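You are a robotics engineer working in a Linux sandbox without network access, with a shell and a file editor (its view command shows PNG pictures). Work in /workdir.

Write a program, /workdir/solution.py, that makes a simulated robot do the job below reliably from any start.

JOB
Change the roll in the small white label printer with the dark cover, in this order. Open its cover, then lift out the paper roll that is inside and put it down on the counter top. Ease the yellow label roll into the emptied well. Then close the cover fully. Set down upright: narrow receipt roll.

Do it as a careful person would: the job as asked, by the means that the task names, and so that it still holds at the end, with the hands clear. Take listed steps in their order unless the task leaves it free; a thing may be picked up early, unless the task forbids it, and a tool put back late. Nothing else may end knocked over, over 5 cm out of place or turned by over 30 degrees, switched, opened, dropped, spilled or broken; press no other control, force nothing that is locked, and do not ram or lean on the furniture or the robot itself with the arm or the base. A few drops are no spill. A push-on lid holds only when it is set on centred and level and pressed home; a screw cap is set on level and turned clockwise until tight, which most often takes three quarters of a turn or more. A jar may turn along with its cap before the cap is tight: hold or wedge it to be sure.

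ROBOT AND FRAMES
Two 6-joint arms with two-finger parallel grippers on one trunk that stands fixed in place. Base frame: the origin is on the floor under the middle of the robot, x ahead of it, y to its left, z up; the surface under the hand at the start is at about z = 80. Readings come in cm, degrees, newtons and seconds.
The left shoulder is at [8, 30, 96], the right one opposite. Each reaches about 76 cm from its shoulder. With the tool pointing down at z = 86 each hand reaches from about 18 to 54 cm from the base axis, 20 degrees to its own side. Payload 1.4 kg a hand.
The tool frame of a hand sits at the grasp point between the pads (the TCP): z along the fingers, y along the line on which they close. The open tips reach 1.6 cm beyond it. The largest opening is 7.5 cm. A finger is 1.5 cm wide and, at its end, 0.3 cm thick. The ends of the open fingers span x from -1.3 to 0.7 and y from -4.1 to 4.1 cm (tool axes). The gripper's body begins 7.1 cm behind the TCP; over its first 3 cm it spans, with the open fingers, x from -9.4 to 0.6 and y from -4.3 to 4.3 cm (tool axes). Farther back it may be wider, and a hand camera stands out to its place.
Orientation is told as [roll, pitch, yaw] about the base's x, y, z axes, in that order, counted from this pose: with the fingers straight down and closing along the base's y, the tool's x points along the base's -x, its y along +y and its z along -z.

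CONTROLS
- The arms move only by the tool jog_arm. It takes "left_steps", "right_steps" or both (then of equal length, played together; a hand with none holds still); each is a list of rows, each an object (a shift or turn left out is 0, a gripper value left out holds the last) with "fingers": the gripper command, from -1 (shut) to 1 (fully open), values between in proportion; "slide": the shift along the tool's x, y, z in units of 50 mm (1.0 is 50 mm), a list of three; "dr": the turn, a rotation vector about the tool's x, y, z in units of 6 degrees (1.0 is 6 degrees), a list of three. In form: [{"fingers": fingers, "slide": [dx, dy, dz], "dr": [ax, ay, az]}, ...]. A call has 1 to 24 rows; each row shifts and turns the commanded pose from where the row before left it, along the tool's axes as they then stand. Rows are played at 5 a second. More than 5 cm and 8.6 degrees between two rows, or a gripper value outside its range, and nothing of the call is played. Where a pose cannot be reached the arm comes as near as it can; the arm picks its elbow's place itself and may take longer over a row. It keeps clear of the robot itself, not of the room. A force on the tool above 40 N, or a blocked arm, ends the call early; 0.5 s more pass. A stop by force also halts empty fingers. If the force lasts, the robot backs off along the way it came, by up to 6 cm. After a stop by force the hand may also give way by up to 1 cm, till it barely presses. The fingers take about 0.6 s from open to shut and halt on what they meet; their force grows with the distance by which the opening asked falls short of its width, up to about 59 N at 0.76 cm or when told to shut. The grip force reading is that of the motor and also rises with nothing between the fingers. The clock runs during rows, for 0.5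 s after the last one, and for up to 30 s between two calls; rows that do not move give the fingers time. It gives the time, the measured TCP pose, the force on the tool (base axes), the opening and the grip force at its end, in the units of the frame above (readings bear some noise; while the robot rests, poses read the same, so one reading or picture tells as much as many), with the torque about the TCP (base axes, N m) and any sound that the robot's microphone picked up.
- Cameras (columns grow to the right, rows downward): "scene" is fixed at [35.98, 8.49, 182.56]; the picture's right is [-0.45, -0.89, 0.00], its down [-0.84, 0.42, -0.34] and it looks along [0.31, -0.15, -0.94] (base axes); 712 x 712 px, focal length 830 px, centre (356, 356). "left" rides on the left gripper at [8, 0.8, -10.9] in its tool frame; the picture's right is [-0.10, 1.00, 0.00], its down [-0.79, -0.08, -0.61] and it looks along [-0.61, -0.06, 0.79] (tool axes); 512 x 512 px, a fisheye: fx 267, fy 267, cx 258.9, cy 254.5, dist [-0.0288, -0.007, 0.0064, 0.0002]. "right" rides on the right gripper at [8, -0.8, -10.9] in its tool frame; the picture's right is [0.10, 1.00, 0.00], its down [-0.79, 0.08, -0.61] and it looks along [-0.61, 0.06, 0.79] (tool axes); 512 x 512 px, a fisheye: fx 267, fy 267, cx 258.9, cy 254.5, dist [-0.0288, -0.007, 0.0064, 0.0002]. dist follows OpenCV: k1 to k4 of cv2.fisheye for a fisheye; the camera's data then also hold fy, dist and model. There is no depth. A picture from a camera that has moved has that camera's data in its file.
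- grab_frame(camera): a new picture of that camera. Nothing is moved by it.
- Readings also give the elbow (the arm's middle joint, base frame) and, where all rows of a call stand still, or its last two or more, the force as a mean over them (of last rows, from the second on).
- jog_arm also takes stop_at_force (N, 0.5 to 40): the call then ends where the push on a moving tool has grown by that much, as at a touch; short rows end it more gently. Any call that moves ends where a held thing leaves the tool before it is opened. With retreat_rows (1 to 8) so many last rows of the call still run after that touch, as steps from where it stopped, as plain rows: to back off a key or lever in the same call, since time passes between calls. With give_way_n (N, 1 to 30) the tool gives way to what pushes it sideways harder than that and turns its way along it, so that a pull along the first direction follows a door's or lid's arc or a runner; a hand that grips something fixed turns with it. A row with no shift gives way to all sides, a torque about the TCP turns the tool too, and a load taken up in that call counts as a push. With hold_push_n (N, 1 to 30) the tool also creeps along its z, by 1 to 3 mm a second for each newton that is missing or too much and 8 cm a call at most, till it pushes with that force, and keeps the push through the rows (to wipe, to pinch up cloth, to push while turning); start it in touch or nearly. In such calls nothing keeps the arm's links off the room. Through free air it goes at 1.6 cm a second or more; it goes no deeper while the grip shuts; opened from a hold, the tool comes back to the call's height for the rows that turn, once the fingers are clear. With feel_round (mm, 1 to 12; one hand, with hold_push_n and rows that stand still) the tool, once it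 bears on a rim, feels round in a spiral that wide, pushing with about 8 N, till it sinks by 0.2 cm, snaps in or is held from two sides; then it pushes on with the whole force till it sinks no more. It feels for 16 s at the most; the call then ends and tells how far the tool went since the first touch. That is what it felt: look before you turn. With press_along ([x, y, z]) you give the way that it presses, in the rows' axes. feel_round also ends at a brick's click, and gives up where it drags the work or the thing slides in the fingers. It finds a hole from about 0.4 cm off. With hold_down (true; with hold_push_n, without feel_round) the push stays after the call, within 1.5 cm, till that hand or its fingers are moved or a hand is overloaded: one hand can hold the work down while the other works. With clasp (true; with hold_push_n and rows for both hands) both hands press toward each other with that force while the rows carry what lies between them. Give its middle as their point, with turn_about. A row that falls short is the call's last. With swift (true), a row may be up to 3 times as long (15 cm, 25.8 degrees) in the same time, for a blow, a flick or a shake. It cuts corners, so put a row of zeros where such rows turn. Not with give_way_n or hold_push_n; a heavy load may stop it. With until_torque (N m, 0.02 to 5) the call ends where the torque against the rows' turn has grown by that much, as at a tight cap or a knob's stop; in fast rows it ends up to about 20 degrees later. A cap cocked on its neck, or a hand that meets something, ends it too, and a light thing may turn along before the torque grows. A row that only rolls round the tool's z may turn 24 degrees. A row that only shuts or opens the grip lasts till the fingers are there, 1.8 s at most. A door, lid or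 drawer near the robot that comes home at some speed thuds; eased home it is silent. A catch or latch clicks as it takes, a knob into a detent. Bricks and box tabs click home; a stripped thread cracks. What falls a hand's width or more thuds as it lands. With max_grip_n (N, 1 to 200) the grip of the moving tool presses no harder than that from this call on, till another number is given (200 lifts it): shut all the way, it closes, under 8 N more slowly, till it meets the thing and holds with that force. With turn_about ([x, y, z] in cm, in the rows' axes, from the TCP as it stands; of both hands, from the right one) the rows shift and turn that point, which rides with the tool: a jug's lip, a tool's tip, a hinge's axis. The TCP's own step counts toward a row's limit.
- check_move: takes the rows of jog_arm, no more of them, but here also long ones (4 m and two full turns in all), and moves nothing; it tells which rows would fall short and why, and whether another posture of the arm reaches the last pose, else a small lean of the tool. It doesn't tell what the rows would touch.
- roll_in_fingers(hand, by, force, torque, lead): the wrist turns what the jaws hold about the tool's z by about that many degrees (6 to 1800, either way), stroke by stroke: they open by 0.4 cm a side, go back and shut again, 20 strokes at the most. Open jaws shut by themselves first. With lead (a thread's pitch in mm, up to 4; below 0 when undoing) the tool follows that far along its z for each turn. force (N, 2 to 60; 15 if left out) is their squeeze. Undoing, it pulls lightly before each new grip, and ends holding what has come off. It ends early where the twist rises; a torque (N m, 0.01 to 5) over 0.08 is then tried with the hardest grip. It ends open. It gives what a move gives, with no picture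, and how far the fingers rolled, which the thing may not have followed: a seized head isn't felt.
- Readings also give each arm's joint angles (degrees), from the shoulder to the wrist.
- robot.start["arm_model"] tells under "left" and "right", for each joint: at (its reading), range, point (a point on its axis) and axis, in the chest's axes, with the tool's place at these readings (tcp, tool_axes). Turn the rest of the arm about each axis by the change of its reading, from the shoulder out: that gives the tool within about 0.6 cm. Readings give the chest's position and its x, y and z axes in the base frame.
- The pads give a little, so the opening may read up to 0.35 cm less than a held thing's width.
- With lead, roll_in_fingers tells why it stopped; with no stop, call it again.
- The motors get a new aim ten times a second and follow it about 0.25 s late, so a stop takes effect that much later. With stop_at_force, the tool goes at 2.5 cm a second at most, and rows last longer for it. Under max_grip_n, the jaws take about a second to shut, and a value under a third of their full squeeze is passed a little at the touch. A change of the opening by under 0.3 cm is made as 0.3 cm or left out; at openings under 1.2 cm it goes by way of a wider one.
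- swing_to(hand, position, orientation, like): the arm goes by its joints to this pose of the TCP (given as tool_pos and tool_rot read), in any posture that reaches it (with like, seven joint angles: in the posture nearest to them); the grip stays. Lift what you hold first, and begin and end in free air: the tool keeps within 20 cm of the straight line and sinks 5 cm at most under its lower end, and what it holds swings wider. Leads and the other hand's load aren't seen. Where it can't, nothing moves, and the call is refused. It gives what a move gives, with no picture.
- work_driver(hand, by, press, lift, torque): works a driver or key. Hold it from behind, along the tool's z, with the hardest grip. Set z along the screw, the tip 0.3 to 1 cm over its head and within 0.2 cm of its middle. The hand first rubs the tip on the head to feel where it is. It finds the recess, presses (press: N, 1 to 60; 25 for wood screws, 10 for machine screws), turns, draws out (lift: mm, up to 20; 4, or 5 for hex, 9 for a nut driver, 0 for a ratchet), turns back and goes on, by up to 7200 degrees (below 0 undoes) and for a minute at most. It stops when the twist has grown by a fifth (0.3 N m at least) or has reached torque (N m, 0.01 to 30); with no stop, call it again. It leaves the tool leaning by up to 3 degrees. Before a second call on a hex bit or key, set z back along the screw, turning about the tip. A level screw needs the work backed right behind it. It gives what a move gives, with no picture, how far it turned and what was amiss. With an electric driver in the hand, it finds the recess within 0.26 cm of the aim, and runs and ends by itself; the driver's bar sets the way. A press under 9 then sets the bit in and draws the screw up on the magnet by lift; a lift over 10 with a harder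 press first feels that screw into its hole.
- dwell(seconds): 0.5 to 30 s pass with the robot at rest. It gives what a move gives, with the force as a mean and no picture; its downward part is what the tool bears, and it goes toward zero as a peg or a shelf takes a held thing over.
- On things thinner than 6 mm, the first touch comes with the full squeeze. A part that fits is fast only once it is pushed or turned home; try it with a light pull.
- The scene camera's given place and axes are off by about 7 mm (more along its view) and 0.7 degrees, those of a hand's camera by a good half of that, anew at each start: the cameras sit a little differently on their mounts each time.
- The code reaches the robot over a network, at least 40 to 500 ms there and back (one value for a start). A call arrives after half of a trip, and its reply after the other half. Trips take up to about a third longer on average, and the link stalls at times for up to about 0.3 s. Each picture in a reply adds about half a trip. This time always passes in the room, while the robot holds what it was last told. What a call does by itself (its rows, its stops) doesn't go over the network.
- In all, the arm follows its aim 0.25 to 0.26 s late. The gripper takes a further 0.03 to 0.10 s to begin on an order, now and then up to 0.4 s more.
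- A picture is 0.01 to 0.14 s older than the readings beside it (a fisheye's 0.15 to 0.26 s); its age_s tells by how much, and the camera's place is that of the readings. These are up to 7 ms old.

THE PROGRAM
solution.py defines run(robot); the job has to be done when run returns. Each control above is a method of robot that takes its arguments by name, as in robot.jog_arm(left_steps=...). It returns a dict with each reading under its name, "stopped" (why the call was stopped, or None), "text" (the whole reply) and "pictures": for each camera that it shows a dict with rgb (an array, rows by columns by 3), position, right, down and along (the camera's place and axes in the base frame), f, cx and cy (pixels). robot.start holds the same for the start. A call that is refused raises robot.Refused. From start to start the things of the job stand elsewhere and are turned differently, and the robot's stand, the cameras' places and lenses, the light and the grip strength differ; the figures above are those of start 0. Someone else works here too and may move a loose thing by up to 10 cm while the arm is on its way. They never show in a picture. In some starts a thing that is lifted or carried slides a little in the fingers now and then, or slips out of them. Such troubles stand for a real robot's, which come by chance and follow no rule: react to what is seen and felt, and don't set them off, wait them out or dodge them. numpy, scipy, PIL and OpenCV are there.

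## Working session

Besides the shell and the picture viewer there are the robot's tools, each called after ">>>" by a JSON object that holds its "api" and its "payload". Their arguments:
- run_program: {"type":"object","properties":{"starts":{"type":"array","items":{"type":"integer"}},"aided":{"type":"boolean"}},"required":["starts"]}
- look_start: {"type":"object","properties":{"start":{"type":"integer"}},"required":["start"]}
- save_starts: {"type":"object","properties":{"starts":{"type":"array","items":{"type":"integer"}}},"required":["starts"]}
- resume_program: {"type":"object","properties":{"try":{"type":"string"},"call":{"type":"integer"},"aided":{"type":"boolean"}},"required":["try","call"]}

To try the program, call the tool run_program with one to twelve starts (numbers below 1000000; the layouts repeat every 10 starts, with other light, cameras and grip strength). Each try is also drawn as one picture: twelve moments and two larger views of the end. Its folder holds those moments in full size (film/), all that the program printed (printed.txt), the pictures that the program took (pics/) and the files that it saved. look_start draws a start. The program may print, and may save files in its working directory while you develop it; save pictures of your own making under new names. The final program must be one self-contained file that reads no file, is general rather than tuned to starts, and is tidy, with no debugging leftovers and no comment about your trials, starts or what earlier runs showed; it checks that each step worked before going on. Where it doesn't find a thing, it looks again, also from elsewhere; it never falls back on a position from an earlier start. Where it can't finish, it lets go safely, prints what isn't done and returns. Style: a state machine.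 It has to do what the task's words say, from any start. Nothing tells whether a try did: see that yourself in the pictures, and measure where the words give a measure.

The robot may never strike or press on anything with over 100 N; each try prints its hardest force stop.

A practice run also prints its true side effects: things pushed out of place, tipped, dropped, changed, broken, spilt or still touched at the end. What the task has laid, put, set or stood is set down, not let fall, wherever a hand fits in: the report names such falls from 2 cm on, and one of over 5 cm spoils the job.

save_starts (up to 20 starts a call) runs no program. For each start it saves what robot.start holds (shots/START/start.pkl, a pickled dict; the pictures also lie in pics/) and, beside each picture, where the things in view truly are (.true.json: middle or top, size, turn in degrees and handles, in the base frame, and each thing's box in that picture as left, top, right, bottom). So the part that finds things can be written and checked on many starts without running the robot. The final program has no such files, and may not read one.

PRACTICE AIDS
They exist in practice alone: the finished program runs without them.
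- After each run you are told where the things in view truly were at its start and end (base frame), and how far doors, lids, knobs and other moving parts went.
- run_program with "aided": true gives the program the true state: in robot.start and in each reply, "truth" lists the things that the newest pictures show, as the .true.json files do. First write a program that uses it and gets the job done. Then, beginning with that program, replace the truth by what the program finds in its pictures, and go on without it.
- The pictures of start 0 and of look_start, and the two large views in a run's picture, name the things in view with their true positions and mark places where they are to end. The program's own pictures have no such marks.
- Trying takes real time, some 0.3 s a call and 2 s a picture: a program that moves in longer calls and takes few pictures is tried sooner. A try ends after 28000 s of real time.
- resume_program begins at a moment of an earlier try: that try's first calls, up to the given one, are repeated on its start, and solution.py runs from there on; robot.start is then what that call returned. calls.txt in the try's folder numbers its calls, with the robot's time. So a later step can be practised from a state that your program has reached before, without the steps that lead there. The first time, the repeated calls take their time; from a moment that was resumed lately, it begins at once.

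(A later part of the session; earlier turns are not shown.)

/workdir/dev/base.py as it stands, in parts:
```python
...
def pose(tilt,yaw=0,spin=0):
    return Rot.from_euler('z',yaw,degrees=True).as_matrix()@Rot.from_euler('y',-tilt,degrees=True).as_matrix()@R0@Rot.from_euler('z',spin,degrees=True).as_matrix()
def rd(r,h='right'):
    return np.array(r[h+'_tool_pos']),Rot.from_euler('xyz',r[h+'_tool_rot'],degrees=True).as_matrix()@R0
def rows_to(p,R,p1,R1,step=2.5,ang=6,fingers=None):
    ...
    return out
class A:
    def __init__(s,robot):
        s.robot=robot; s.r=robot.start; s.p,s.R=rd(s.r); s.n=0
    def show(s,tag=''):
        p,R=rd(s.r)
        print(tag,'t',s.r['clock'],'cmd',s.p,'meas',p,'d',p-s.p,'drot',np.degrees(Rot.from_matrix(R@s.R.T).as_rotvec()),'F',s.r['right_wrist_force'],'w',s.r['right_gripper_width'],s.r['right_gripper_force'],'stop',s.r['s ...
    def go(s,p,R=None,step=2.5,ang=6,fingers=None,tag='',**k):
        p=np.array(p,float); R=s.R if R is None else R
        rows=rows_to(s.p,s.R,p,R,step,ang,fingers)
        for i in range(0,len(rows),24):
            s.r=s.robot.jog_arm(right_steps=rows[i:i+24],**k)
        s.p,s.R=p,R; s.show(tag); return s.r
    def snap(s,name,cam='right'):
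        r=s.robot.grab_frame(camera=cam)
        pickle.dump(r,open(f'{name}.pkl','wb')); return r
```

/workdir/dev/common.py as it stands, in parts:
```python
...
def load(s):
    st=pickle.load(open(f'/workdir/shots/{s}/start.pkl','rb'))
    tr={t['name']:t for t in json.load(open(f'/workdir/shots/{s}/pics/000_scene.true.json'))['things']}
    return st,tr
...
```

>>> {"api": "run_program", "payload": {"starts": [0], "aided": true}}

```text
start 0: the program ran to its end; ended at 27 s after 20 calls; force stops 0; side effects: none; picture: runs/002_start0/film.png
truly, at the start (base frame, cm): label printer lid middle [65.6, -15.6, 92.2], turned to -0.0 degrees (shut 0.0, open 79.0); narrow receipt roll middle [67.0, -15.6, 88.2], turned 90.0 degrees; sales counter top top [59.5, 25.0, 80.0], turned -90.0 degrees; yellow label roll middle [38.4, -23.1, 82.2], turned -30.0 degrees; label printer well top [67.0, -15.6, 86.0], turned -90.0 degrees; bundle of void invoices middle [38.5, 37.0, 80.3], turned -90.0 degrees; label printer print key middle [60.8, -26.4, 91.7], slid to -0.0 (shut 0.0, open 0.4); label printer middle [67.0, -20.0, 85.5], turned -90.0 degrees; fresh ribbon cassette middle [35.5, -59.0, 81.4], turned -90.0 degrees; label printer power switch middle [72.5, -27.9, 91.5], turned to -7.0 degrees (shut -7.0, open 7.0); banknote counter start key middle [64.3, 52.6, 95.7], slid to -0.0 (shut 0.0, open 0.4); wad of banknotes middle [37.5, 63.0, 80.5], turned -90.0 degrees; uv note checker power switch middle [74.7, 28.0, 94.5], turned to -7.0 degrees (shut -7.0, open 7.0); uv note checker middle [71.8, 35.0, 87.0], turned -90.0 degrees; receipt printer lid middle [71.1, 11.9, 90.2], turned to -0.0 degrees (shut 0.0, open 79.0); dot matrix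 invoice printer lid middle [70.8, -52.8, 95.0], turned to -0.0 degrees (shut 0.0, open 79.0)
truly, at the end (base frame, cm): label printer lid middle [65.6, -15.6, 92.2], turned to -0.0 degrees (shut 0.0, open 79.0); narrow receipt roll middle [67.0, -15.6, 88.2], turned 90.0 degrees; sales counter top top [59.5, 25.0, 80.0], turned -90.0 degrees; yellow label roll middle [38.4, -23.1, 82.2], turned -30.0 degrees; label printer well top [67.0, -15.6, 86.0], turned -90.0 degrees; bundle of void invoices middle [38.5, 37.0, 80.3], turned -90.0 degrees; label printer print key middle [60.8, -26.4, 91.7], slid to -0.0 (shut 0.0, open 0.4); label printer middle [67.0, -20.0, 85.5], turned -90.0 degrees; label printer power switch middle [72.5, -27.9, 91.5], turned to -7.0 degrees (shut -7.0, open 7.0); receipt printer print key middle [67.3, 2.1, 89.7], slid to -0.0 (shut 0.0, open 0.4); receipt printer power switch middle [77.0, 0.6, 89.5], turned to -7.0 degrees (shut -7.0, open 7.0); receipt printer middle [72.5, 8.0, 84.5], turned -90.0 degrees; receipt printer lid middle [71.1, 11.9, 90.2], turned to -0.0 degrees (shut 0.0, open 79.0); banknote counter start key middle [64.3, 52.6, 95.7], slid to -0.0 (shut 0.0, open 0.4); wad of banknotes middle [37.5, 63.0, 80.5], turned -90.0 degrees; label printer cord middle [84.6, -26.3, 83.7]
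truly, parts that move: label printer lid turns from 0 (shut) to 79 (open) degrees: -0 at the start, -0 to -0 on the way, -0 at the end; label printer print key slides from 0 (shut) to 4 (open) mm: -0 at the start, -0 to -0 on the way, -0 at the end; label printer power switch turns from -7 (shut) to 7 (open) degrees: -7 at the start, -7 to -7 on the way, -7 at the end; banknote counter start key slides from 0 (shut) to 4 (open) mm: -0 at the start, -0 to -0 on the way, -0 at the end; uv note checker power switch turns from -7 (shut) to 7 (open) degrees: -7 at the start, -7 to -7 on the way, -7 at the end; receipt printer lid turns from 0 (shut) to 79 (open) degrees: -0 at the start, -0 to -0 on the way, -0 at the end; dot matrix invoice printer lid turns from 0 (shut) to 79 (open) degrees: -0 at the start, -0 to -0 on the way, -0 at the end; receipt printer print key slides from 0 (shut) to 4 (open) mm: -0 at the start, -0 to -0 on the way, -0 at the end
120.0]
chest position: [0.0, -0.0, 96.02]
chest axes: [[1.0, 0.0, 0.0], [0.0, 1.0, 0.0], [0.0, 0.0, 1.0]]
dict_keys(['stopped', 'text', 'clock', 'left_tool_pos', 'left_tool_rot', 'left_wrist_force', 'left_mean force', 'left_moment', 'left_gripper_width', 'left_gripper_force', 'left_joint angles', 'left_elbow', 'right_tool_pos', 'right_tool_rot', 'right_wrist_force', 'right_mean force', 'right_moment', 'right_gripper_width', 'right_gripper_force', 'right_joint angles', 'right_elbow', "right joints allow a turn about the tool's z of", 'chest position', 'chest axes', 'truth', 'pictures'])
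 t 2.1 cmd [ 39.81 -30.31  88.47] meas [ 39.81 -30.34  88.47] d [ 0.   -0.03  0.  ] drot [0. 0. 0.] F [-0.2, 0.2, 0.3] w 7.49 0.0 stop None pics []
 t 4.0 cmd [ 39.81 -30.31 100.47] meas [ 39.74 -30.34  99.89] d [-0.07 -0.03 -0.58] drot [ 0.   0.5 -0.1] F [-1.8, 1.1, -2.9] w 7.49 0.1 stop None pics []
 t 5.2 cmd [ 39.81 -30.31 100.47] meas [ 39.75 -30.35  99.9 ] d [-0.06 -0.04 -0.57] drot [ 0.   0.5 -0.1] F [-2.5, 0.1, -1.7] w 7.49 0.1 stop None pics []
 t 6.3 cmd [ 39.81 -30.31 100.47] meas [ 39.76 -30.35  99.9 ] d [-0.05 -0.04 -0.57] drot [ 0.   0.4 -0.1] F [-1.3, -0.9, -1.8] w 7.49 0.2 stop None pics []
 t 9.1 cmd [ 51.  -15.6 104. ] meas [ 51.13 -15.77 103.51] d [ 0.13 -0.17 -0.49] drot [-0.07  1.1   0.32] F [-1.0, -1.2, -1.4] w 7.49 0.0 stop None pics []
taken
dict_keys(['stopped', 'text', 'taken', 'truth', 'pictures'])
 t 10.9 cmd [ 51.  -15.6 104. ] meas [ 51.13 -15.77 103.52] d [ 0.13 -0.17 -0.48] drot [-0.07  1.    0.32] F [3.0, -0.2, 1.2] w 7.49 0.0 stop None pics []
 t 12.1 cmd [ 51.  -15.6 104. ] meas [ 51.12 -15.77 103.53] d [ 0.12 -0.17 -0.47] drot [-0.07  1.    0.32] F [1.6, 0.3, 0.3] w 7.49 0.1 stop None pics []
 t 13.8 cmd [ 59.  -15.6 106. ] meas [ 58.9  -15.56 106.3 ] d [-0.1   0.04  0.3 ] drot [ 0.26 -0.3  -0.19] F [-11.4, -3.5, -6.9] w 7.49 0.1 stop None pics []
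 t 16.5 cmd [ 53.  -15.6  96. ] meas [ 53.22 -15.6   95.42] d [ 0.22  0.   -0.58] drot [0.07 0.6  0.09] F [4.8, 1.1, 0.5] w 7.49 0.1 stop None pics []
 t 21.2 cmd [ 53.  -15.6  96. ] meas [ 53.11 -15.57  96.37] d [0.11 0.03 0.37] drot [ 0.1 -0.1  0.3] F [-0.4, 0.4, 4.0] w 7.49 0.0 stop None pics []
 t 24.1 cmd [ 53.  -15.6  96. ] meas [ 53.08 -15.63  96.32] d [ 0.08 -0.03  0.32] drot [ 0.1 -0.2 -0. ] F [0.5, 0.0, 0.9] w 0.0 45.3 stop None pics []
 t 25.3 cmd [ 53.  -15.6  96. ] meas [ 53.08 -15.63  96.31] d [ 0.08 -0.03  0.31] drot [ 0.1 -0.2 -0. ] F [0.6, -0.7, 0.2] w 0.0 45.2 stop None pics []
```

```bash
cd /workdir/runs/002_start0; ls . pics film; head -40 printed.txt; cat calls.txt | cut -c1-200; python3 -c "
from PIL import Image; import glob
fs=sorted(glob.glob('pics/*right.png'))[1:]
im=Image.new('RGB',(712*3,712*2))
for i,f in enumerate(fs[:5]): im.paste(Image.open(f).resize((712,712)),(712*(i%3),712*(i//3)))
im.paste(Image.open(sorted(glob.glob('pics/*scene.png'))[-1]),(1424,712))
im.save('/tmp/a.png')"
```

```text
.:
calls.txt
film
film.png
pics
printed.txt
s4.pkl
s5.pkl
solution.py
v1.pkl
v2.pkl
v3.pkl
v4.pkl
v5.pkl

film:
00_0s.png
01_5s.png
02_5s.png
03_11s.png
04_16s.png
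05_16s.png
06_22s.png
07_22s.png
08_22s.png
09_26s.png
10_26s.png
11_27s.png

pics:
000_left.json
000_left.png
000_right.json
000_right.png
000_scene.json
000_scene.png
008_right.json
008_right.png
013_right.json
013_right.png
016_right.json
016_right.png
018_right.json
018_right.png
020_scene.json
020_scene.png
023_right.json
023_right.png
024_scene.json
024_scene.png
 t 0.9 cmd [ 39.81 -30.31  88.47] meas [ 39.81 -30.34  88.47] d [ 0.   -0.03  0.  ] drot [0. 0. 0.] F [0.5, 0.0, -0.8] w 7.49 0.1 stop None pics []
clock: 0.9
left_tool_pos: [39.78, 29.69, 88.57]
left_tool_rot: [-0.4, -0.2, -0.6]
left_wrist_force: [0.0, -0.9, 0.2]
left_mean force: [-0.01, -0.04, -0.09]
left_moment: [0.01, -0.03, 0.0]
left_gripper_width: 7.49
left_gripper_force: 0.2
left_joint angles: [0.4, 26.7, 0.0, 93.2, 59.9, 89.6, -0.3]
left_elbow: [19.81, 29.9, 119.59]
right_tool_pos: [39.81, -30.34, 88.47]
right_tool_rot: [-0.4, -0.3, 0.0]
right_wrist_force: [0.5, 0.0, -0.8]
right_mean force: [-0.12, -0.28, -0.33]
right_moment: [-0.02, 0.01, 0.04]
right_gripper_width: 7.49
right_gripper_force: 0.1
right_joint angles: [-0.3, 26.8, 0.0, 93.2, 59.7, 90.4, -0.3]
right_elbow: [19.91, -30.11, 119.59]
right joints allow a turn about the tool's z of: [120.0, -120.0]
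chest position: [0.0, -0.0, 96.02]
chest axes: [[1.0, 0.0, 0.0], [0.0, 1.0, 0.0], [0.0, 0.0, 1.0]]
dict_keys(['stopped', 'text', 'clock', 'left_tool_pos', 'left_tool_rot', 'left_wrist_force', 'left_mean force', 'left_moment', 'left_gripper_width', 'left_gripper_force', 'left_joint angles', 'left_elbow', 'right_tool_pos', 'right_tool_rot', 'right_wrist_force', 'right_mean force', 'right_moment', 'right_gripper_width', 'right_gripper_force', 'right_joint angles', 'right_elbow', "right joints allow a turn about the tool's z of", 'chest position', 'chest axes', 'truth', 'pictures'])
 t 2.1 cmd [ 39.81 -30.31  88.47] meas [ 39.81 -30.34  88.47] d [ 0.   -0.03  0.  ] drot [0. 0. 0.] F [-0.2, 0.2, 0.3] w 7.49 0.0 stop None pics []
 t 4.0 cmd [ 39.81 -30.31 100.47] meas [ 39.74 -30.34  99.89] d [-0.07 -0.03 -0.58] drot [ 0.   0.5 -0.1] F [-1.8, 1.1, -2.9] w 7.49 0.1 stop None pics []
 t 5.2 cmd [ 39.81 -30.31 100.47] meas [ 39.75 -30.35  99.9 ] d [-0.06 -0.04 -0.57] drot [ 0.   0.5 -0.1] F [-2.5, 0.1, -1.7] w 7.49 0.1 stop None pics []
 t 6.3 cmd [ 39.81 -30.31 100.47] meas [ 39.76 -30.35  99.9 ] d [-0.05 -0.04 -0.57] drot [ 0.   0.4 -0.1] F [-1.3, -0.9, -1.8] w 7.49 0.2 stop None pics []
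 t 9.1 cmd [ 51.  -15.6 104. ] meas [ 51.13 -15.77 103.51] d [ 0.13 -0.17 -0.49] drot [-0.07  1.1   0.32] F [-1.0, -1.2, -1.4] w 7.49 0.0 stop None pics []
taken
dict_keys(['stopped', 'text', 'taken', 'truth', 'pictures'])
 t 10.9 cmd [ 51.  -15.6 104. ] meas [ 51.13 -15.77 103.52] d [ 0.13 -0.17 -0.48] drot [-0.07  1.    0.32] F [3.0, -0.2, 1.2] w 7.49 0.0 stop None pics []
 t 12.1 cmd [ 51.  -15.6 104. ] meas [ 51.12 -15.77 103.53] d [ 0.12 -0.17 -0.47] drot [-0.07  1.    0.32] F [1.6, 0.3, 0.3] w 7.49 0.1 stop None pics []
 t 13.8 cmd [ 59.  -15.6 106. ] meas [ 58.9  -15.56 106.3 ] d [-0.1   0.04  0.3 ] drot [ 0.26 -0.3  -0.19] F [-11.4, -3.5, -6.9] w 7.49 0.1 stop None pics []
 t 16.5 cmd [ 53.  -15.6  96. ] meas [ 53.22 -15.6   95.42] d [ 0.22  0.   -0.58] drot [0.07 0.6  0.09] F [4.8, 1.1, 0.5] w 7.49 0.1 stop None pics []
 t 21.2 cmd [ 53.  -15.6  96. ] meas [ 53.11 -15.57  96.37] d [0.11 0.03 0.37] drot [ 0.1 -0.1  0.3] F [-0.4, 0.4, 4.0] w 7.49 0.0 stop None pics []
 t 24.1 cmd [ 53.  -15.6  96. ] meas [ 53.08 -15.63  96.32] d [ 0.08 -0.03  0.32] drot [ 0.1 -0.2 -0. ] F [0.5, 0.0, 0.9] w 0.0 45.3 stop None pics []
 t 25.3 cmd [ 53.  -15.6  96. ] meas [ 53.08 -15.63  96.31] d [ 0.08 -0.03  0.31] drot [ 0.1 -0.2 -0. ] F [0.6, -0.7, 0.2] w 0.0 45.2 stop None pics []
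1 0.9 s jog_arm
2 2.1 s jog_arm
3 4.0 s jog_arm
4 5.2 s jog_arm
5 6.3 s jog_arm
6 9.1 s jog_arm
7 9.6 s grab_frame
8 10.9 s jog_arm
9 12.1 s jog_arm
10 13.8 s jog_arm
11 14.3 s grab_frame
12 16.5 s jog_arm
13 16.9 s grab_frame
14 21.2 s jog_arm
15 21.7 s grab_frame
16 22.3 s grab_frame
17 24.1 s jog_arm
18 25.3 s jog_arm
19 25.7 s grab_frame
20 26.4 s grab_frame
```

View /workdir/runs/002_start0/film.png

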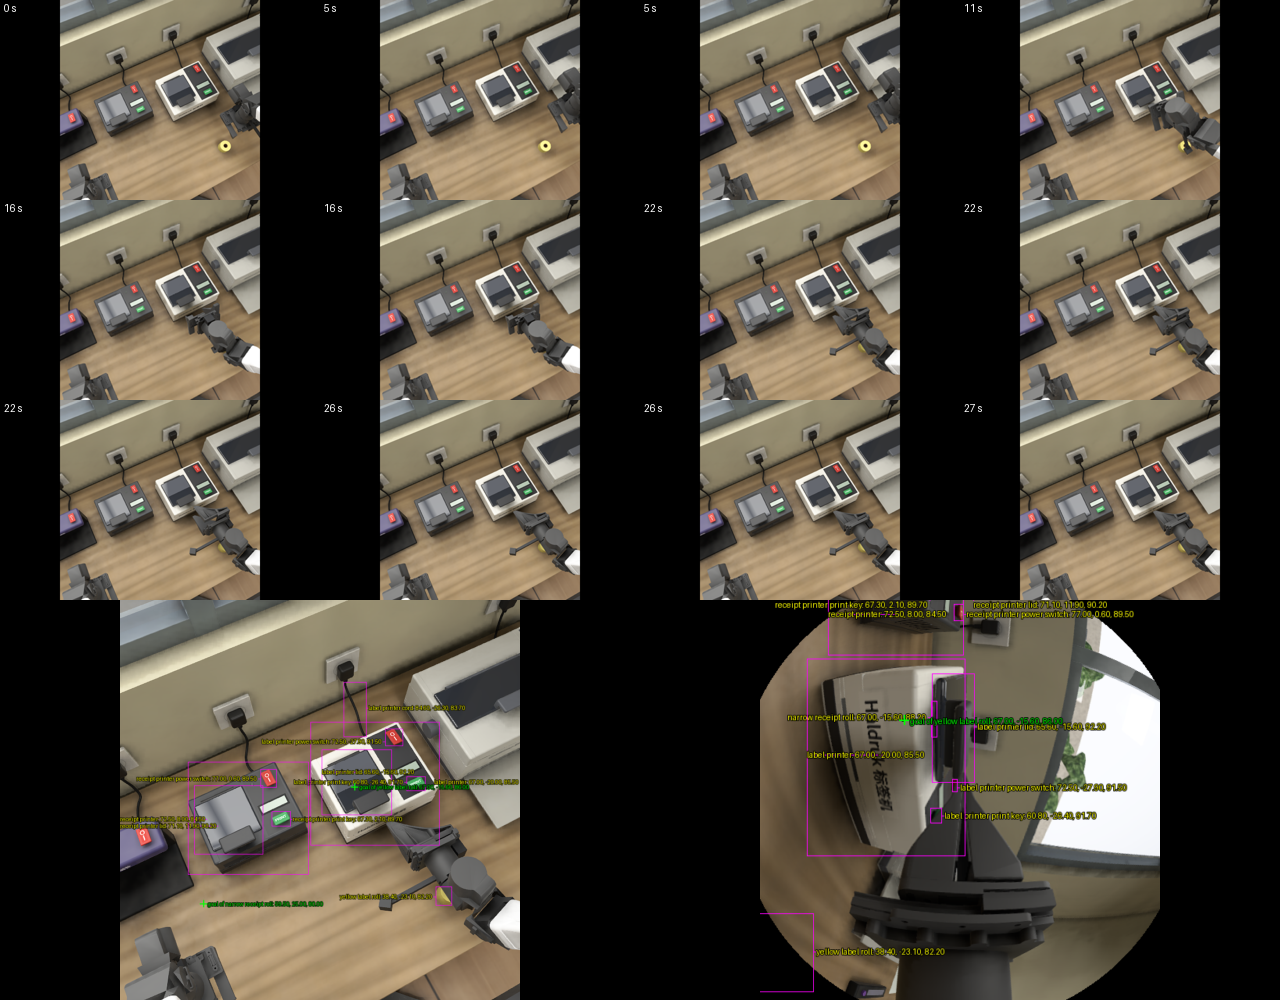

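View /tmp/a.png

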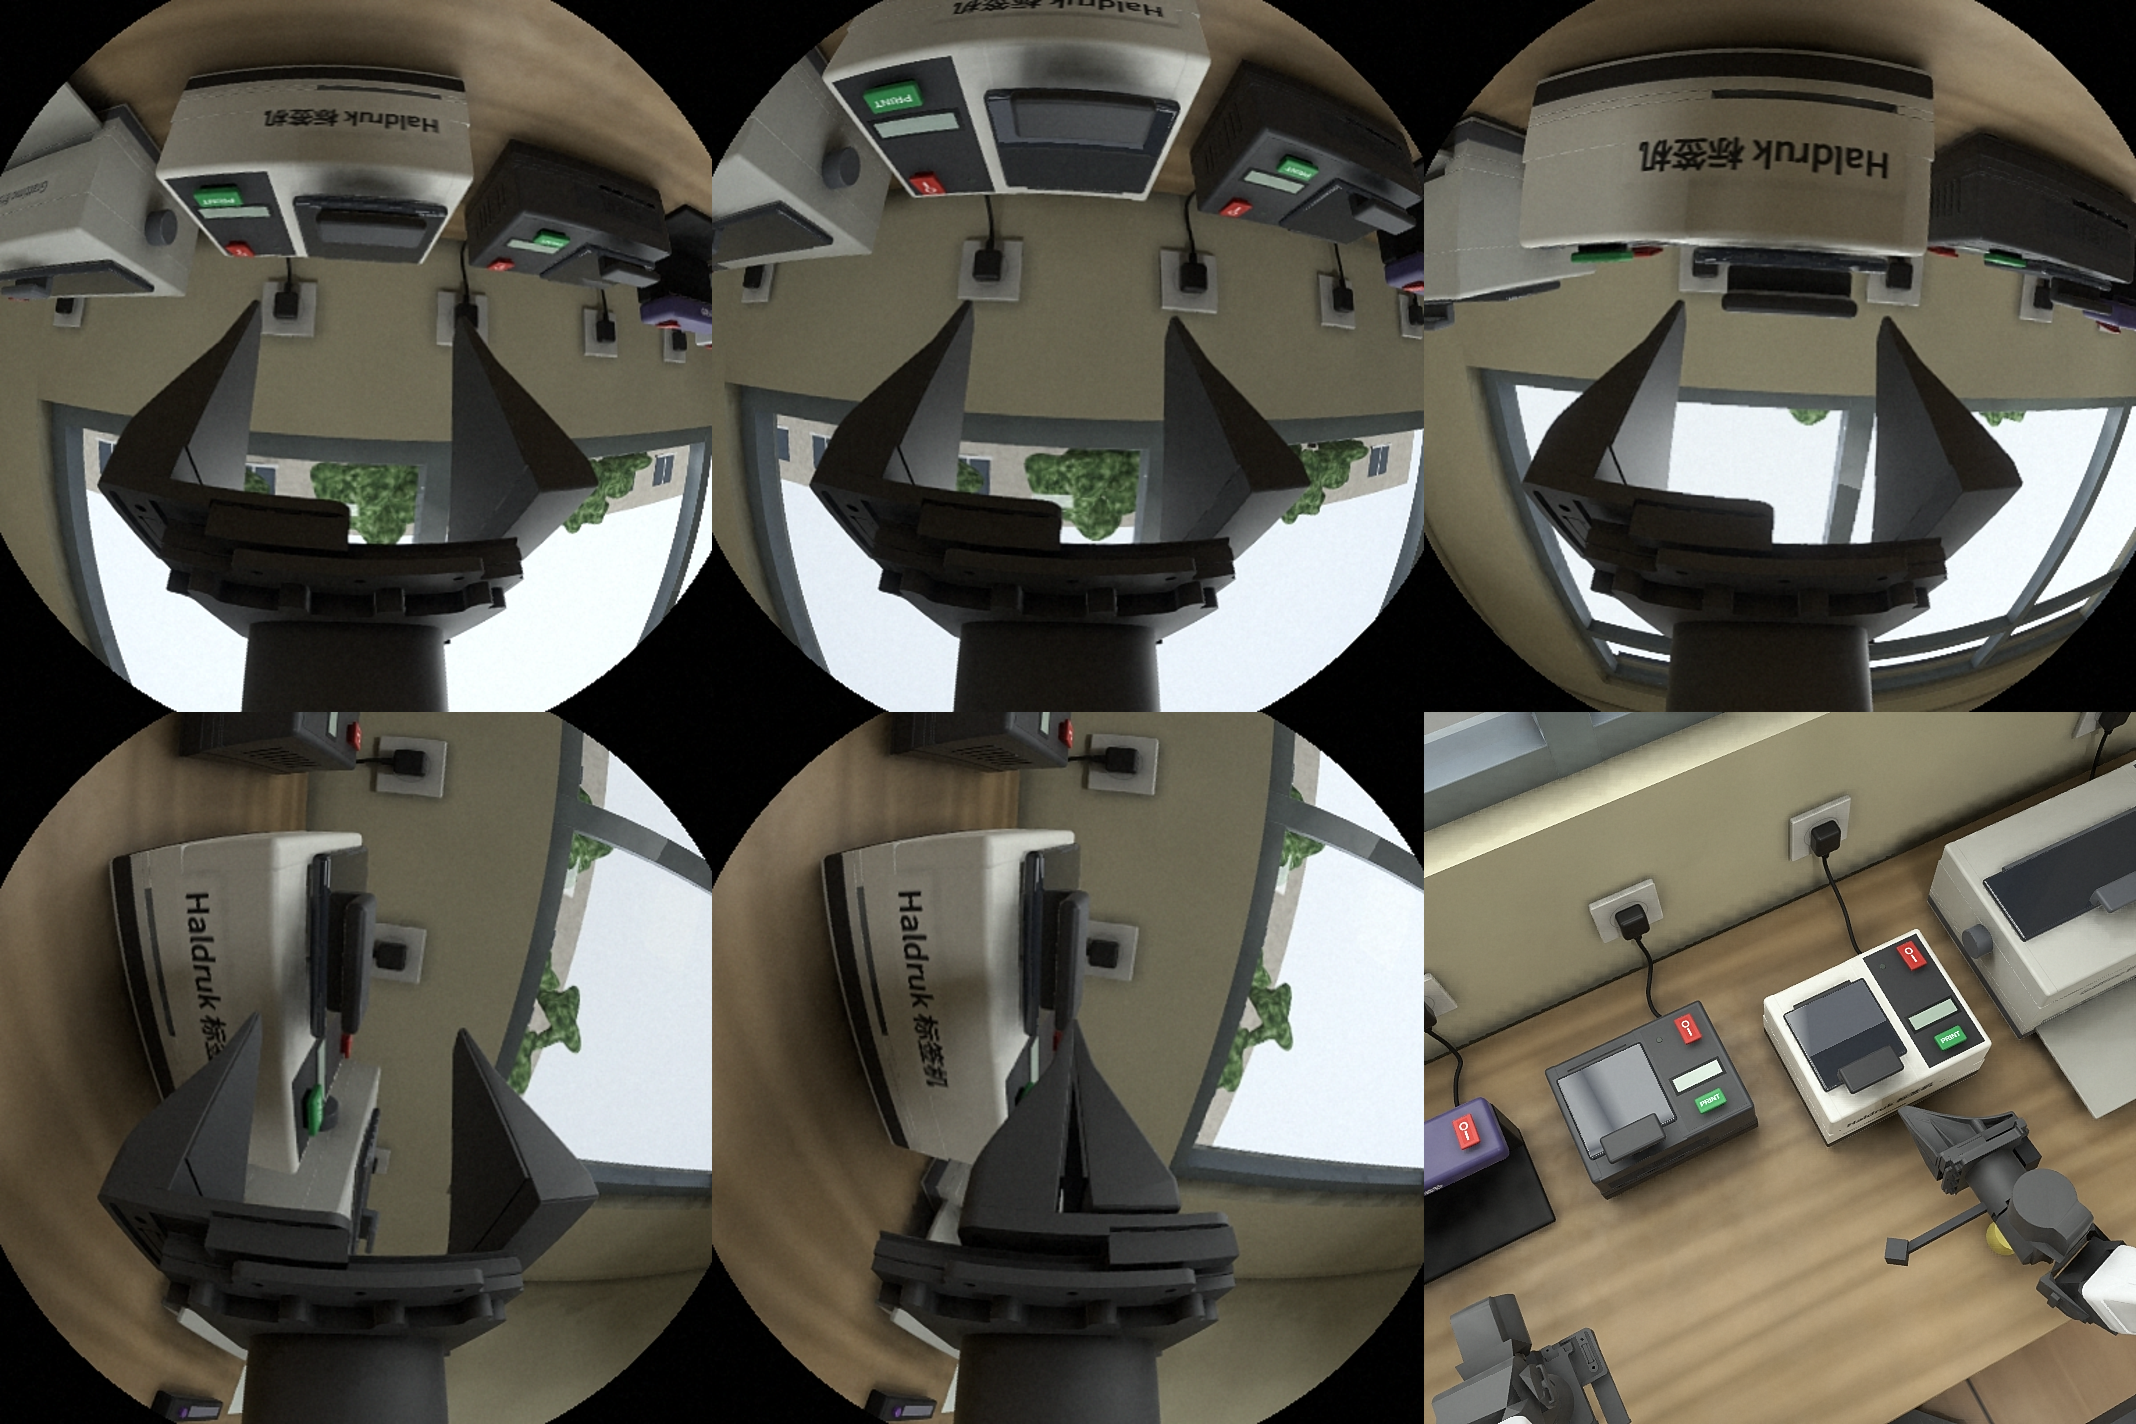

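```bash
cd /workdir/dev; cat > cam.py <<'E'
import numpy as np, cv2, pickle, json, glob
from PIL import Image
from scipy.spatial.transform import Rotation as Rot
np.set_printoptions(precision=2,suppress=True,linewidth=200)
class Cam:
    def __init__(s,p):
        s.rgb=p['rgb']; s.t=np.array(p['position'],float)
        U,_,V=np.linalg.svd(np.array([p['right'],p['down'],p['along']],float).T); s.R=U@V
        s.f=np.array([p['f'],p.get('fy',p['f'])]); s.c=np.array([p['cx'],p['cy']]); s.k=np.array(p['dist']) if p.get('model')=='fisheye' else None
    def proj(s,P):
        Q=(np.asarray(P,float)-s.t)@s.R
        if s.k is None: return Q[...,:2]/Q[...,2:]*s.f+s.c
        r=np.hypot(Q[...,0],Q[...,1])+1e-9; th=np.arctan2(r,Q[...,2])
        td=th*(1+s.k[0]*th**2+s.k[1]*th**4+s.k[2]*th**6+s.k[3]*th**8)
        return Q[...,:2]*(td/r)[...,None]*s.f+s.c
    def ray(s,uv):
        m=(np.asarray(uv,float)-s.c)/s.f
        if s.k is None: d=np.concatenate([m,np.ones(m.shape[:-1]+(1,))],-1)
        else:
            td=np.linalg.norm(m,axis=-1)+1e-9; th=td.copy()
            for _ in range(8): th=td/(1+s.k[0]*th**2+s.k[1]*th**4+s.k[2]*th**6+s.k[3]*th**8)
            d=np.concatenate([m*(np.sin(th)/td)[...,None],np.cos(th)[...,None]],-1)
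        d=d@s.R.T; return d/np.linalg.norm(d,axis=-1,keepdims=True)
def loadpic(f):
    p=json.load(open(f.replace('.png','.json'))); p['rgb']=np.array(Image.open(f).convert('RGB')); return Cam(p)
def rect(x0,x1,y0,y1,z): 
    c=[(x0,y0,z),(x1,y0,z),(x1,y1,z),(x0,y1,z)]; return [(c[i],c[(i+1)%4]) for i in range(4)]
def draw(cam,segs,org=0,S=2,im=None,col=(255,0,0),gamma=.6):
    if im is None: im=cv2.resize((255*(cam.rgb/255.)**gamma).astype('u1'),None,fx=S,fy=S,interpolation=cv2.INTER_CUBIC)
    for a,b in segs:
        uv=cam.proj(np.linspace(a,b,20)+org)
        cv2.polylines(im,[np.round(((uv+.5)*S-.5)*16).astype('i4')],False,col,1,cv2.LINE_AA,4)
    return im
E
python3 - <<'E'
from cam import *
segs=rect(-9,9,-11,11,0)+rect(-9,9,-11,11,-11)+rect(-8.2,8.2,-10.2,-2.55,0.05)+rect(-3.3,-1.5,-9.35,-3.45,.2)+rect(-7.25,-5.15,-8.1,-4.7,1)+rect(-5.55,5.55,-1.1,10,1.2)+rect(-8.3,-4.9,.95,7.95,3.5)
ims=[draw(loadpic(f),segs,np.array([67,-20,91])) for f in sorted(glob.glob('../runs/002_start0/pics/*right.png'))[1:5]]
Image.fromarray(np.vstack([np.hstack(ims[:2]),np.hstack(ims[2:])])).save('/tmp/a.png')
E
```

```text
(no output)
```

View /tmp/a.png

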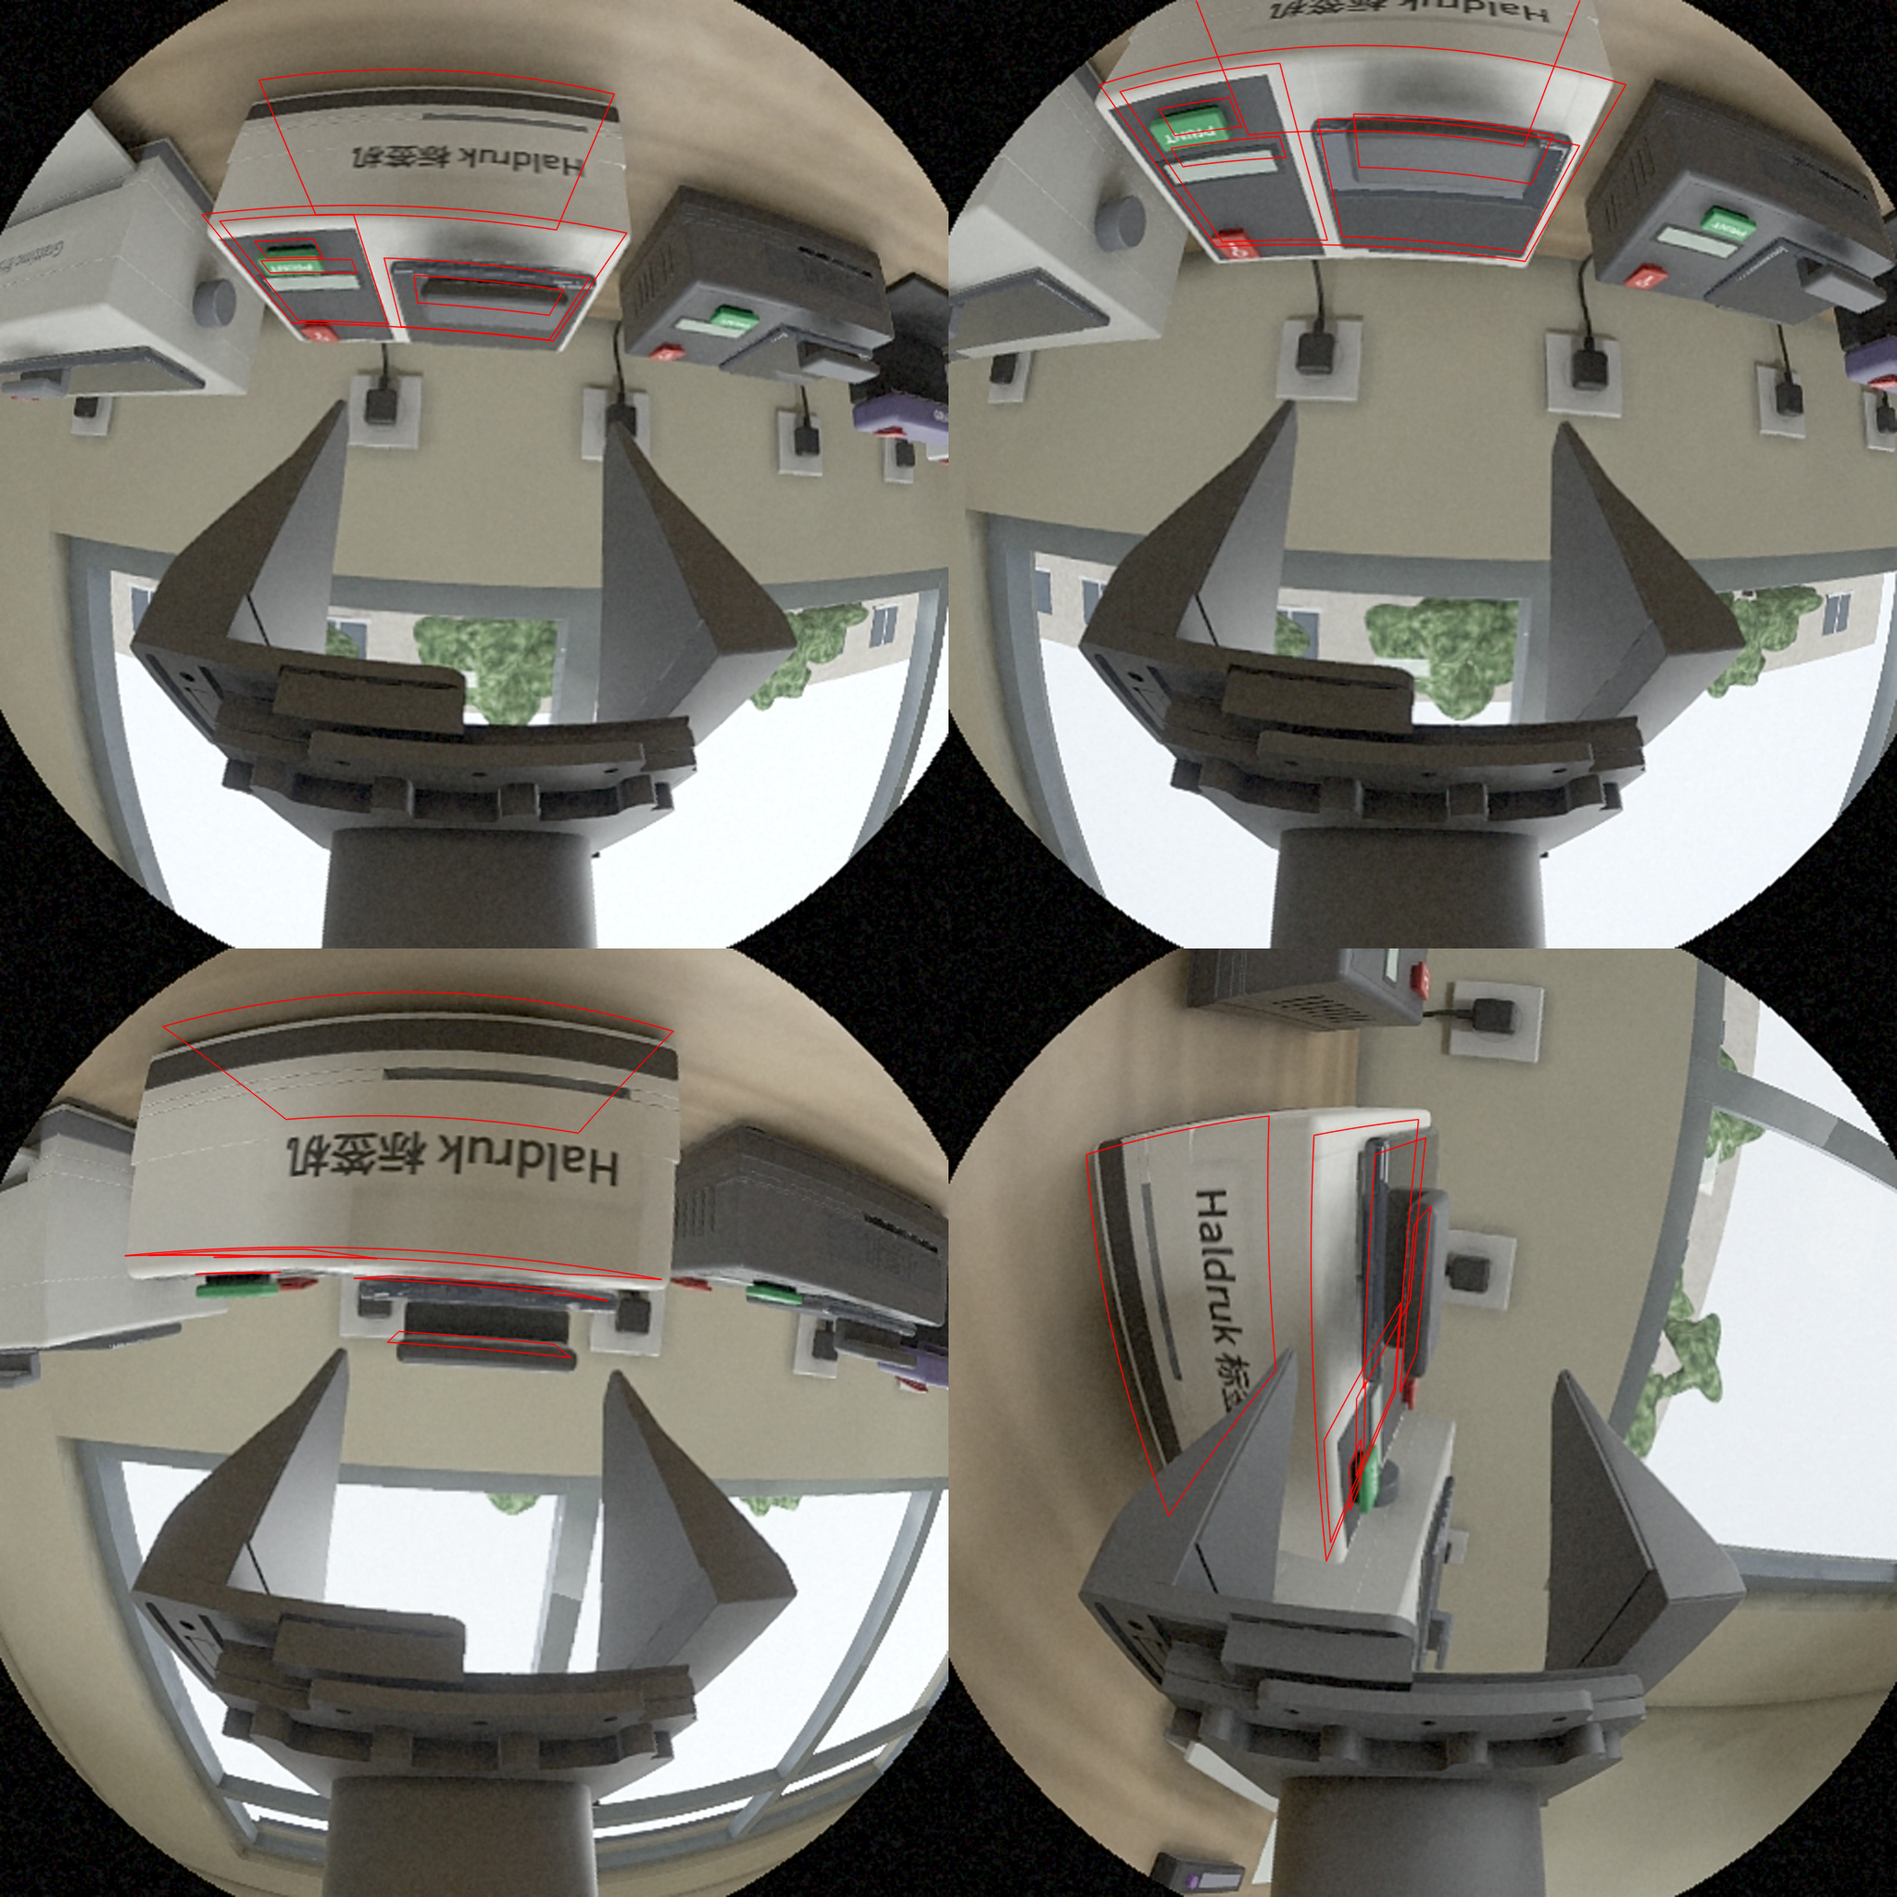

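```bash
cd /workdir/dev; python3 - <<'E'
s=open('base.py').read()
s=s[:s.index('class A:')]+'''class A:
    def __init__(s,robot,h='right'):
        s.robot=robot; s.h=h; s.r=robot.start; s.p,s.R=rd(s.r,h); s.n=0
    def show(s,tag=''):
        p,R=rd(s.r,s.h); h=s.h
        lid=[t['now'] for t in s.r.get('truth',[]) if t['name']=='label printer lid']
        print(tag,'t',s.r['clock'],'cmd',s.p,'d',p-s.p,'drot',np.degrees(Rot.from_matrix(R@s.R.T).as_rotvec()),'F',s.r[h+'_wrist_force'],'w',s.r[h+'_gripper_width'],s.r[h+'_gripper_force'],'stop',s.r['stopped'],'lid',lid,[l for l in s.r['text'].split('\\n') if not l.startswith(('left','right','chest','clock'))])
    def go(s,p,R=None,step=2.5,ang=6,fingers=None,tag='',**k):
        p=np.array(p,float); R=s.R if R is None else R
        rows=rows_to(s.p,s.R,p,R,step,ang,fingers)
        for i in range(0,len(rows),24):
            s.r=s.robot.jog_arm(**{s.h+'_steps':rows[i:i+24]},**k)
        s.p,s.R=p,R; s.show(tag); return s.r
    def snap(s,name=None,cam=None):
        r=s.robot.grab_frame(camera=cam or s.h)
        print('   snap',cam or s.h,[(t['name'],t.get('now'),t['centre'],t.get('tilt')) for t in r.get('truth',[]) if t['name'] in('label printer lid','narrow receipt roll','yellow label roll')])
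        return r
def lidpt(w,x,z,a):
    c,s=np.cos(np.radians(a)),np.sin(np.radians(a)); dx,dz=x-5.6,z-91.7
    return np.array([w[0]+5.6+c*dx+s*dz,w[1],91.7-s*dx+c*dz])
'''
open('base.py','w').write(s)
E
cat > e2.py <<'E'
def run(robot):
    a=A(robot); b=A(robot,'left')
    T={t['name']:t for t in robot.start['truth']}
    w=np.array(T['label printer']['centre'])+[0,4.4,0]
    b.go(b.p+[0,0,16]); b.go([w[0]-4,w[1]+17,105],pose(52,-80))
    a.go(a.p+[0,0,12])
    R=pose(80,0,90); wd=5.0; f=wd/3.75-1
    off=-(1.6*R[:,2]-wd/2*R[:,1])+[0,0,0.3]
    a.go(lidpt(w,-12,93.0,0)+off,R,fingers=f); a.snap(); a.snap(cam='left')
    a.go(lidpt(w,-6.4,93.0,0)+off,R,step=1); a.snap(); a.snap(cam='left')
    for ang in (0,3,6,10,15,22,30,40,50,60,70,75,79,82):
        a.go(lidpt(w,-6.6,93.7,ang)+off,R,step=0.7,tag=str(ang))
        if ang in (6,30,60,82): a.snap(); a.snap(cam='left')
    a.go(a.p+[-10,0,0]); a.snap(); a.snap(cam='left')
    a.go([w[0]-8,w[1],106],pose(50),fingers=1); a.snap(); a.snap(cam='scene')
E
cat base.py e2.py > ../solution.py
cat > mont.py <<'E'
import sys,glob
from PIL import Image,ImageDraw
d=sorted(glob.glob('/workdir/runs/'+sys.argv[1]+'*'))[0]; pat=sys.argv[2]; S=int(sys.argv[3]) if len(sys.argv)>3 else 512
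fs=[f for f in sorted(glob.glob(f'{d}/pics/*{pat}*.png')) if '/000_' not in f]
if len(sys.argv)>4: fs=eval('fs['+sys.argv[4]+']')
nc=min(len(fs),max(1,2048//S)); nr=-(-len(fs)//nc)
im=Image.new('RGB',(S*nc,S*nr))
for i,f in enumerate(fs):
    p=Image.open(f).convert('RGB').resize((S,S),Image.LANCZOS).point(lambda v:255*(v/255)**.7)
    if 'scene' not in f: p=p.rotate(180)
    ImageDraw.Draw(p).text((4,4),f.split('/')[-1],fill=(255,255,0)); im.paste(p,(S*(i%nc),S*(i//nc)))
im.save('/tmp/a.png')
E
```

```text
(no output)
```

>>> {"api": "run_program", "payload": {"starts": [0], "aided": true}}

```text
start 0: the program ran to its end; ended at 51 s after 37 calls; force stops 0; side effects: none; picture: runs/003_start0/film.png
truly, at the start (base frame, cm): label printer lid middle [65.6, -15.6, 92.2], turned to -0.0 degrees (shut 0.0, open 79.0); narrow receipt roll middle [67.0, -15.6, 88.2], turned 90.0 degrees; sales counter top top [59.5, 25.0, 80.0], turned -90.0 degrees; yellow label roll middle [38.4, -23.1, 82.2], turned -30.0 degrees; label printer well top [67.0, -15.6, 86.0], turned -90.0 degrees; bundle of void invoices middle [38.5, 37.0, 80.3], turned -90.0 degrees; label printer print key middle [60.8, -26.4, 91.7], slid to -0.0 (shut 0.0, open 0.4); label printer middle [67.0, -20.0, 85.5], turned -90.0 degrees; fresh ribbon cassette middle [35.5, -59.0, 81.4], turned -90.0 degrees; label printer power switch middle [72.5, -27.9, 91.5], turned to -7.0 degrees (shut -7.0, open 7.0); banknote counter start key middle [64.3, 52.6, 95.7], slid to -0.0 (shut 0.0, open 0.4); wad of banknotes middle [37.5, 63.0, 80.5], turned -90.0 degrees; uv note checker power switch middle [74.7, 28.0, 94.5], turned to -7.0 degrees (shut -7.0, open 7.0); uv note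 checker middle [71.8, 35.0, 87.0], turned -90.0 degrees; receipt printer lid middle [71.1, 11.9, 90.2], turned to -0.0 degrees (shut 0.0, open 79.0); dot matrix invoice printer lid middle [70.8, -52.8, 95.0], turned to -0.0 degrees (shut 0.0, open 79.0)
truly, at the end (base frame, cm): label printer lid middle [65.2, -15.3, 92.2], turned to -0.0 degrees (shut 0.0, open 79.0); sales counter top top [59.5, 25.0, 80.0], turned -90.0 degrees; yellow label roll middle [38.4, -23.1, 82.2], turned -30.0 degrees; label printer print key middle [60.4, -26.1, 91.7], slid to -0.0 (shut 0.0, open 0.4); receipt printer lid middle [71.1, 11.9, 90.2], turned to -0.0 degrees (shut 0.0, open 79.0); receipt printer print key middle [67.3, 2.1, 89.7], slid to -0.0 (shut 0.0, open 0.4); label printer middle [66.6, -19.7, 85.5], turned -90.0 degrees; label printer power switch middle [72.1, -27.7, 91.5], turned to -7.0 degrees (shut -7.0, open 7.0); receipt printer middle [72.5, 8.0, 84.5], turned -90.0 degrees; uv note checker power switch middle [74.7, 28.0, 94.5], turned to -7.0 degrees (shut -7.0, open 7.0); receipt printer power switch middle [77.0, 0.6, 89.5], turned to -7.0 degrees (shut -7.0, open 7.0); uv note checker middle [71.8, 35.0, 87.0], turned -90.0 degrees; label printer cord middle [84.2, -26.2, 84.0]; bundle of void invoices middle [38.5, 37.0, 80.3], turned -90.0 degrees; label printer plug middle [92.6, -26.0, 93.0], turned -90.0 degrees; receipt printer plug middle [92.6, 1.0, 93.0], turned -90.0 degrees
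truly, parts that move: label printer lid turns from 0 (shut) to 79 (open) degrees: -0 at the start, -0 to 0.1 on the way, -0 at the end; label printer print key slides from 0 (shut) to 4 (open) mm: -0 at the start, -0 to -0 on the way, -0 at the end; label printer power switch turns from -7 (shut) to 7 (open) degrees: -7 at the start, -7 to -7 on the way, -7 at the end; banknote counter start key slides from 0 (shut) to 4 (open) mm: -0 at the start, -0 to -0 on the way, -0 at the end; uv note checker power switch turns from -7 (shut) to 7 (open) degrees: -7 at the start, -7 to -7 on the way, -7 at the end; receipt printer lid turns from 0 (shut) to 79 (open) degrees: -0 at the start, -0 to -0 on the way, -0 at the end; dot matrix invoice printer lid turns from 0 (shut) to 79 (open) degrees: -0 at the start, -0 to -0 on the way, -0 at the end; receipt printer print key slides from 0 (shut) to 4 (open) mm: -0 at the start, -0 to -0 on the way, -0 at the end
-2.88 10.98  0.63] F [-12.2, -1.2, -4.7] w 5.04 2.8 stop None lid [0.0] []
50 t 32.5 cmd [ 65.15 -15.6  105.37] d [-1.57  0.13 -5.61] drot [-2.55  9.98  0.48] F [-10.2, -1.1, -3.7] w 5.04 2.7 stop None lid [0.1] []
60 t 34.2 cmd [ 67.09 -15.6  106.31] d [-1.45  0.28 -5.29] drot [-2.37  9.28  0.71] F [-11.3, -0.9, -2.9] w 5.04 1.9 stop None lid [0.0] []
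   snap right [('label printer lid', 0.0, [69.9, -15.4, 94.7], None), ('narrow receipt roll', None, [72.4, -15.4, 89.6], 18), ('yellow label roll', None, [38.4, -23.1, 82.2], 0)]
   snap left [('label printer lid', 0.0, [69.9, -15.4, 94.7], None), ('narrow receipt roll', None, [72.4, -15.4, 89.6], 18), ('yellow label roll', None, [38.4, -23.1, 82.2], 0)]
70 t 37.2 cmd [ 69.17 -15.6  106.89] d [-1.41  0.74 -4.77] drot [-2.23  8.57  1.64] F [-16.9, -1.1, -3.2] w 5.04 2.5 stop None lid [0.0] []
75 t 38.6 cmd [ 70.23 -15.6  107.04] d [-1.56  1.33 -5.02] drot [-2.02  8.95  2.75] F [-16.6, -1.8, -4.7] w 5.04 2.6 stop None lid [0.0] []
79 t 39.9 cmd [ 71.09 -15.6  107.1 ] d [-1.55  1.74 -5.08] drot [-1.78  8.75  3.58] F [-16.9, -2.1, -3.6] w 5.04 1.7 stop None lid [0.0] []
82 t 41.0 cmd [ 71.74 -15.6  107.1 ] d [-1.39  1.75 -4.73] drot [-1.65  8.25  3.39] F [-17.8, -0.6, -3.0] w 5.04 2.0 stop None lid [0.0] []
   snap right [('label printer lid', 0.0, [74.3, -14.6, 95.4], None), ('narrow receipt roll', None, [76.0, -15.0, 90.1], 27), ('yellow label roll', None, [38.4, -23.1, 82.2], 0)]
   snap left [('label printer lid', 0.0, [74.3, -14.6, 95.4], None), ('narrow receipt roll', None, [76.0, -15.0, 90.1], 27), ('yellow label roll', None, [38.4, -23.1, 82.2], 0)]
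 t 44.1 cmd [ 61.74 -15.6  107.1 ] d [-1.32  0.42 -9.77] drot [-3.81 15.72  1.9 ] F [7.6, 3.1, -9.1] w 5.08 3.6 stop None lid [0.1] []
   snap right [('label printer lid', 0.1, [65.9, -15.0, 92.4], None), ('narrow receipt roll', None, [69.7, -15.1, 88.4], 1), ('yellow label roll', None, [38.4, -23.1, 82.2], 0)]
   snap left [('label printer lid', 0.1, [65.8, -15.0, 92.4], None), ('narrow receipt roll', None, [69.7, -15.1, 88.3], 1), ('yellow label roll', None, [38.4, -23.1, 82.2], 0)]
 t 49.5 cmd [ 59.  -15.6 106. ] d [ 0.12 -0.19  0.49] drot [ 0.76 -0.41  0.02] F [0.2, -0.3, 0.8] w 7.46 0.0 stop None lid [-0.0] []
   snap right [('label printer lid', -0.0, [65.2, -15.3, 92.2], None), ('yellow label roll', None, [38.4, -23.1, 82.2], 0)]
   snap scene [('label printer lid', -0.0, [65.2, -15.3, 92.2], None), ('yellow label roll', None, [38.4, -23.1, 82.2], 0)]
```

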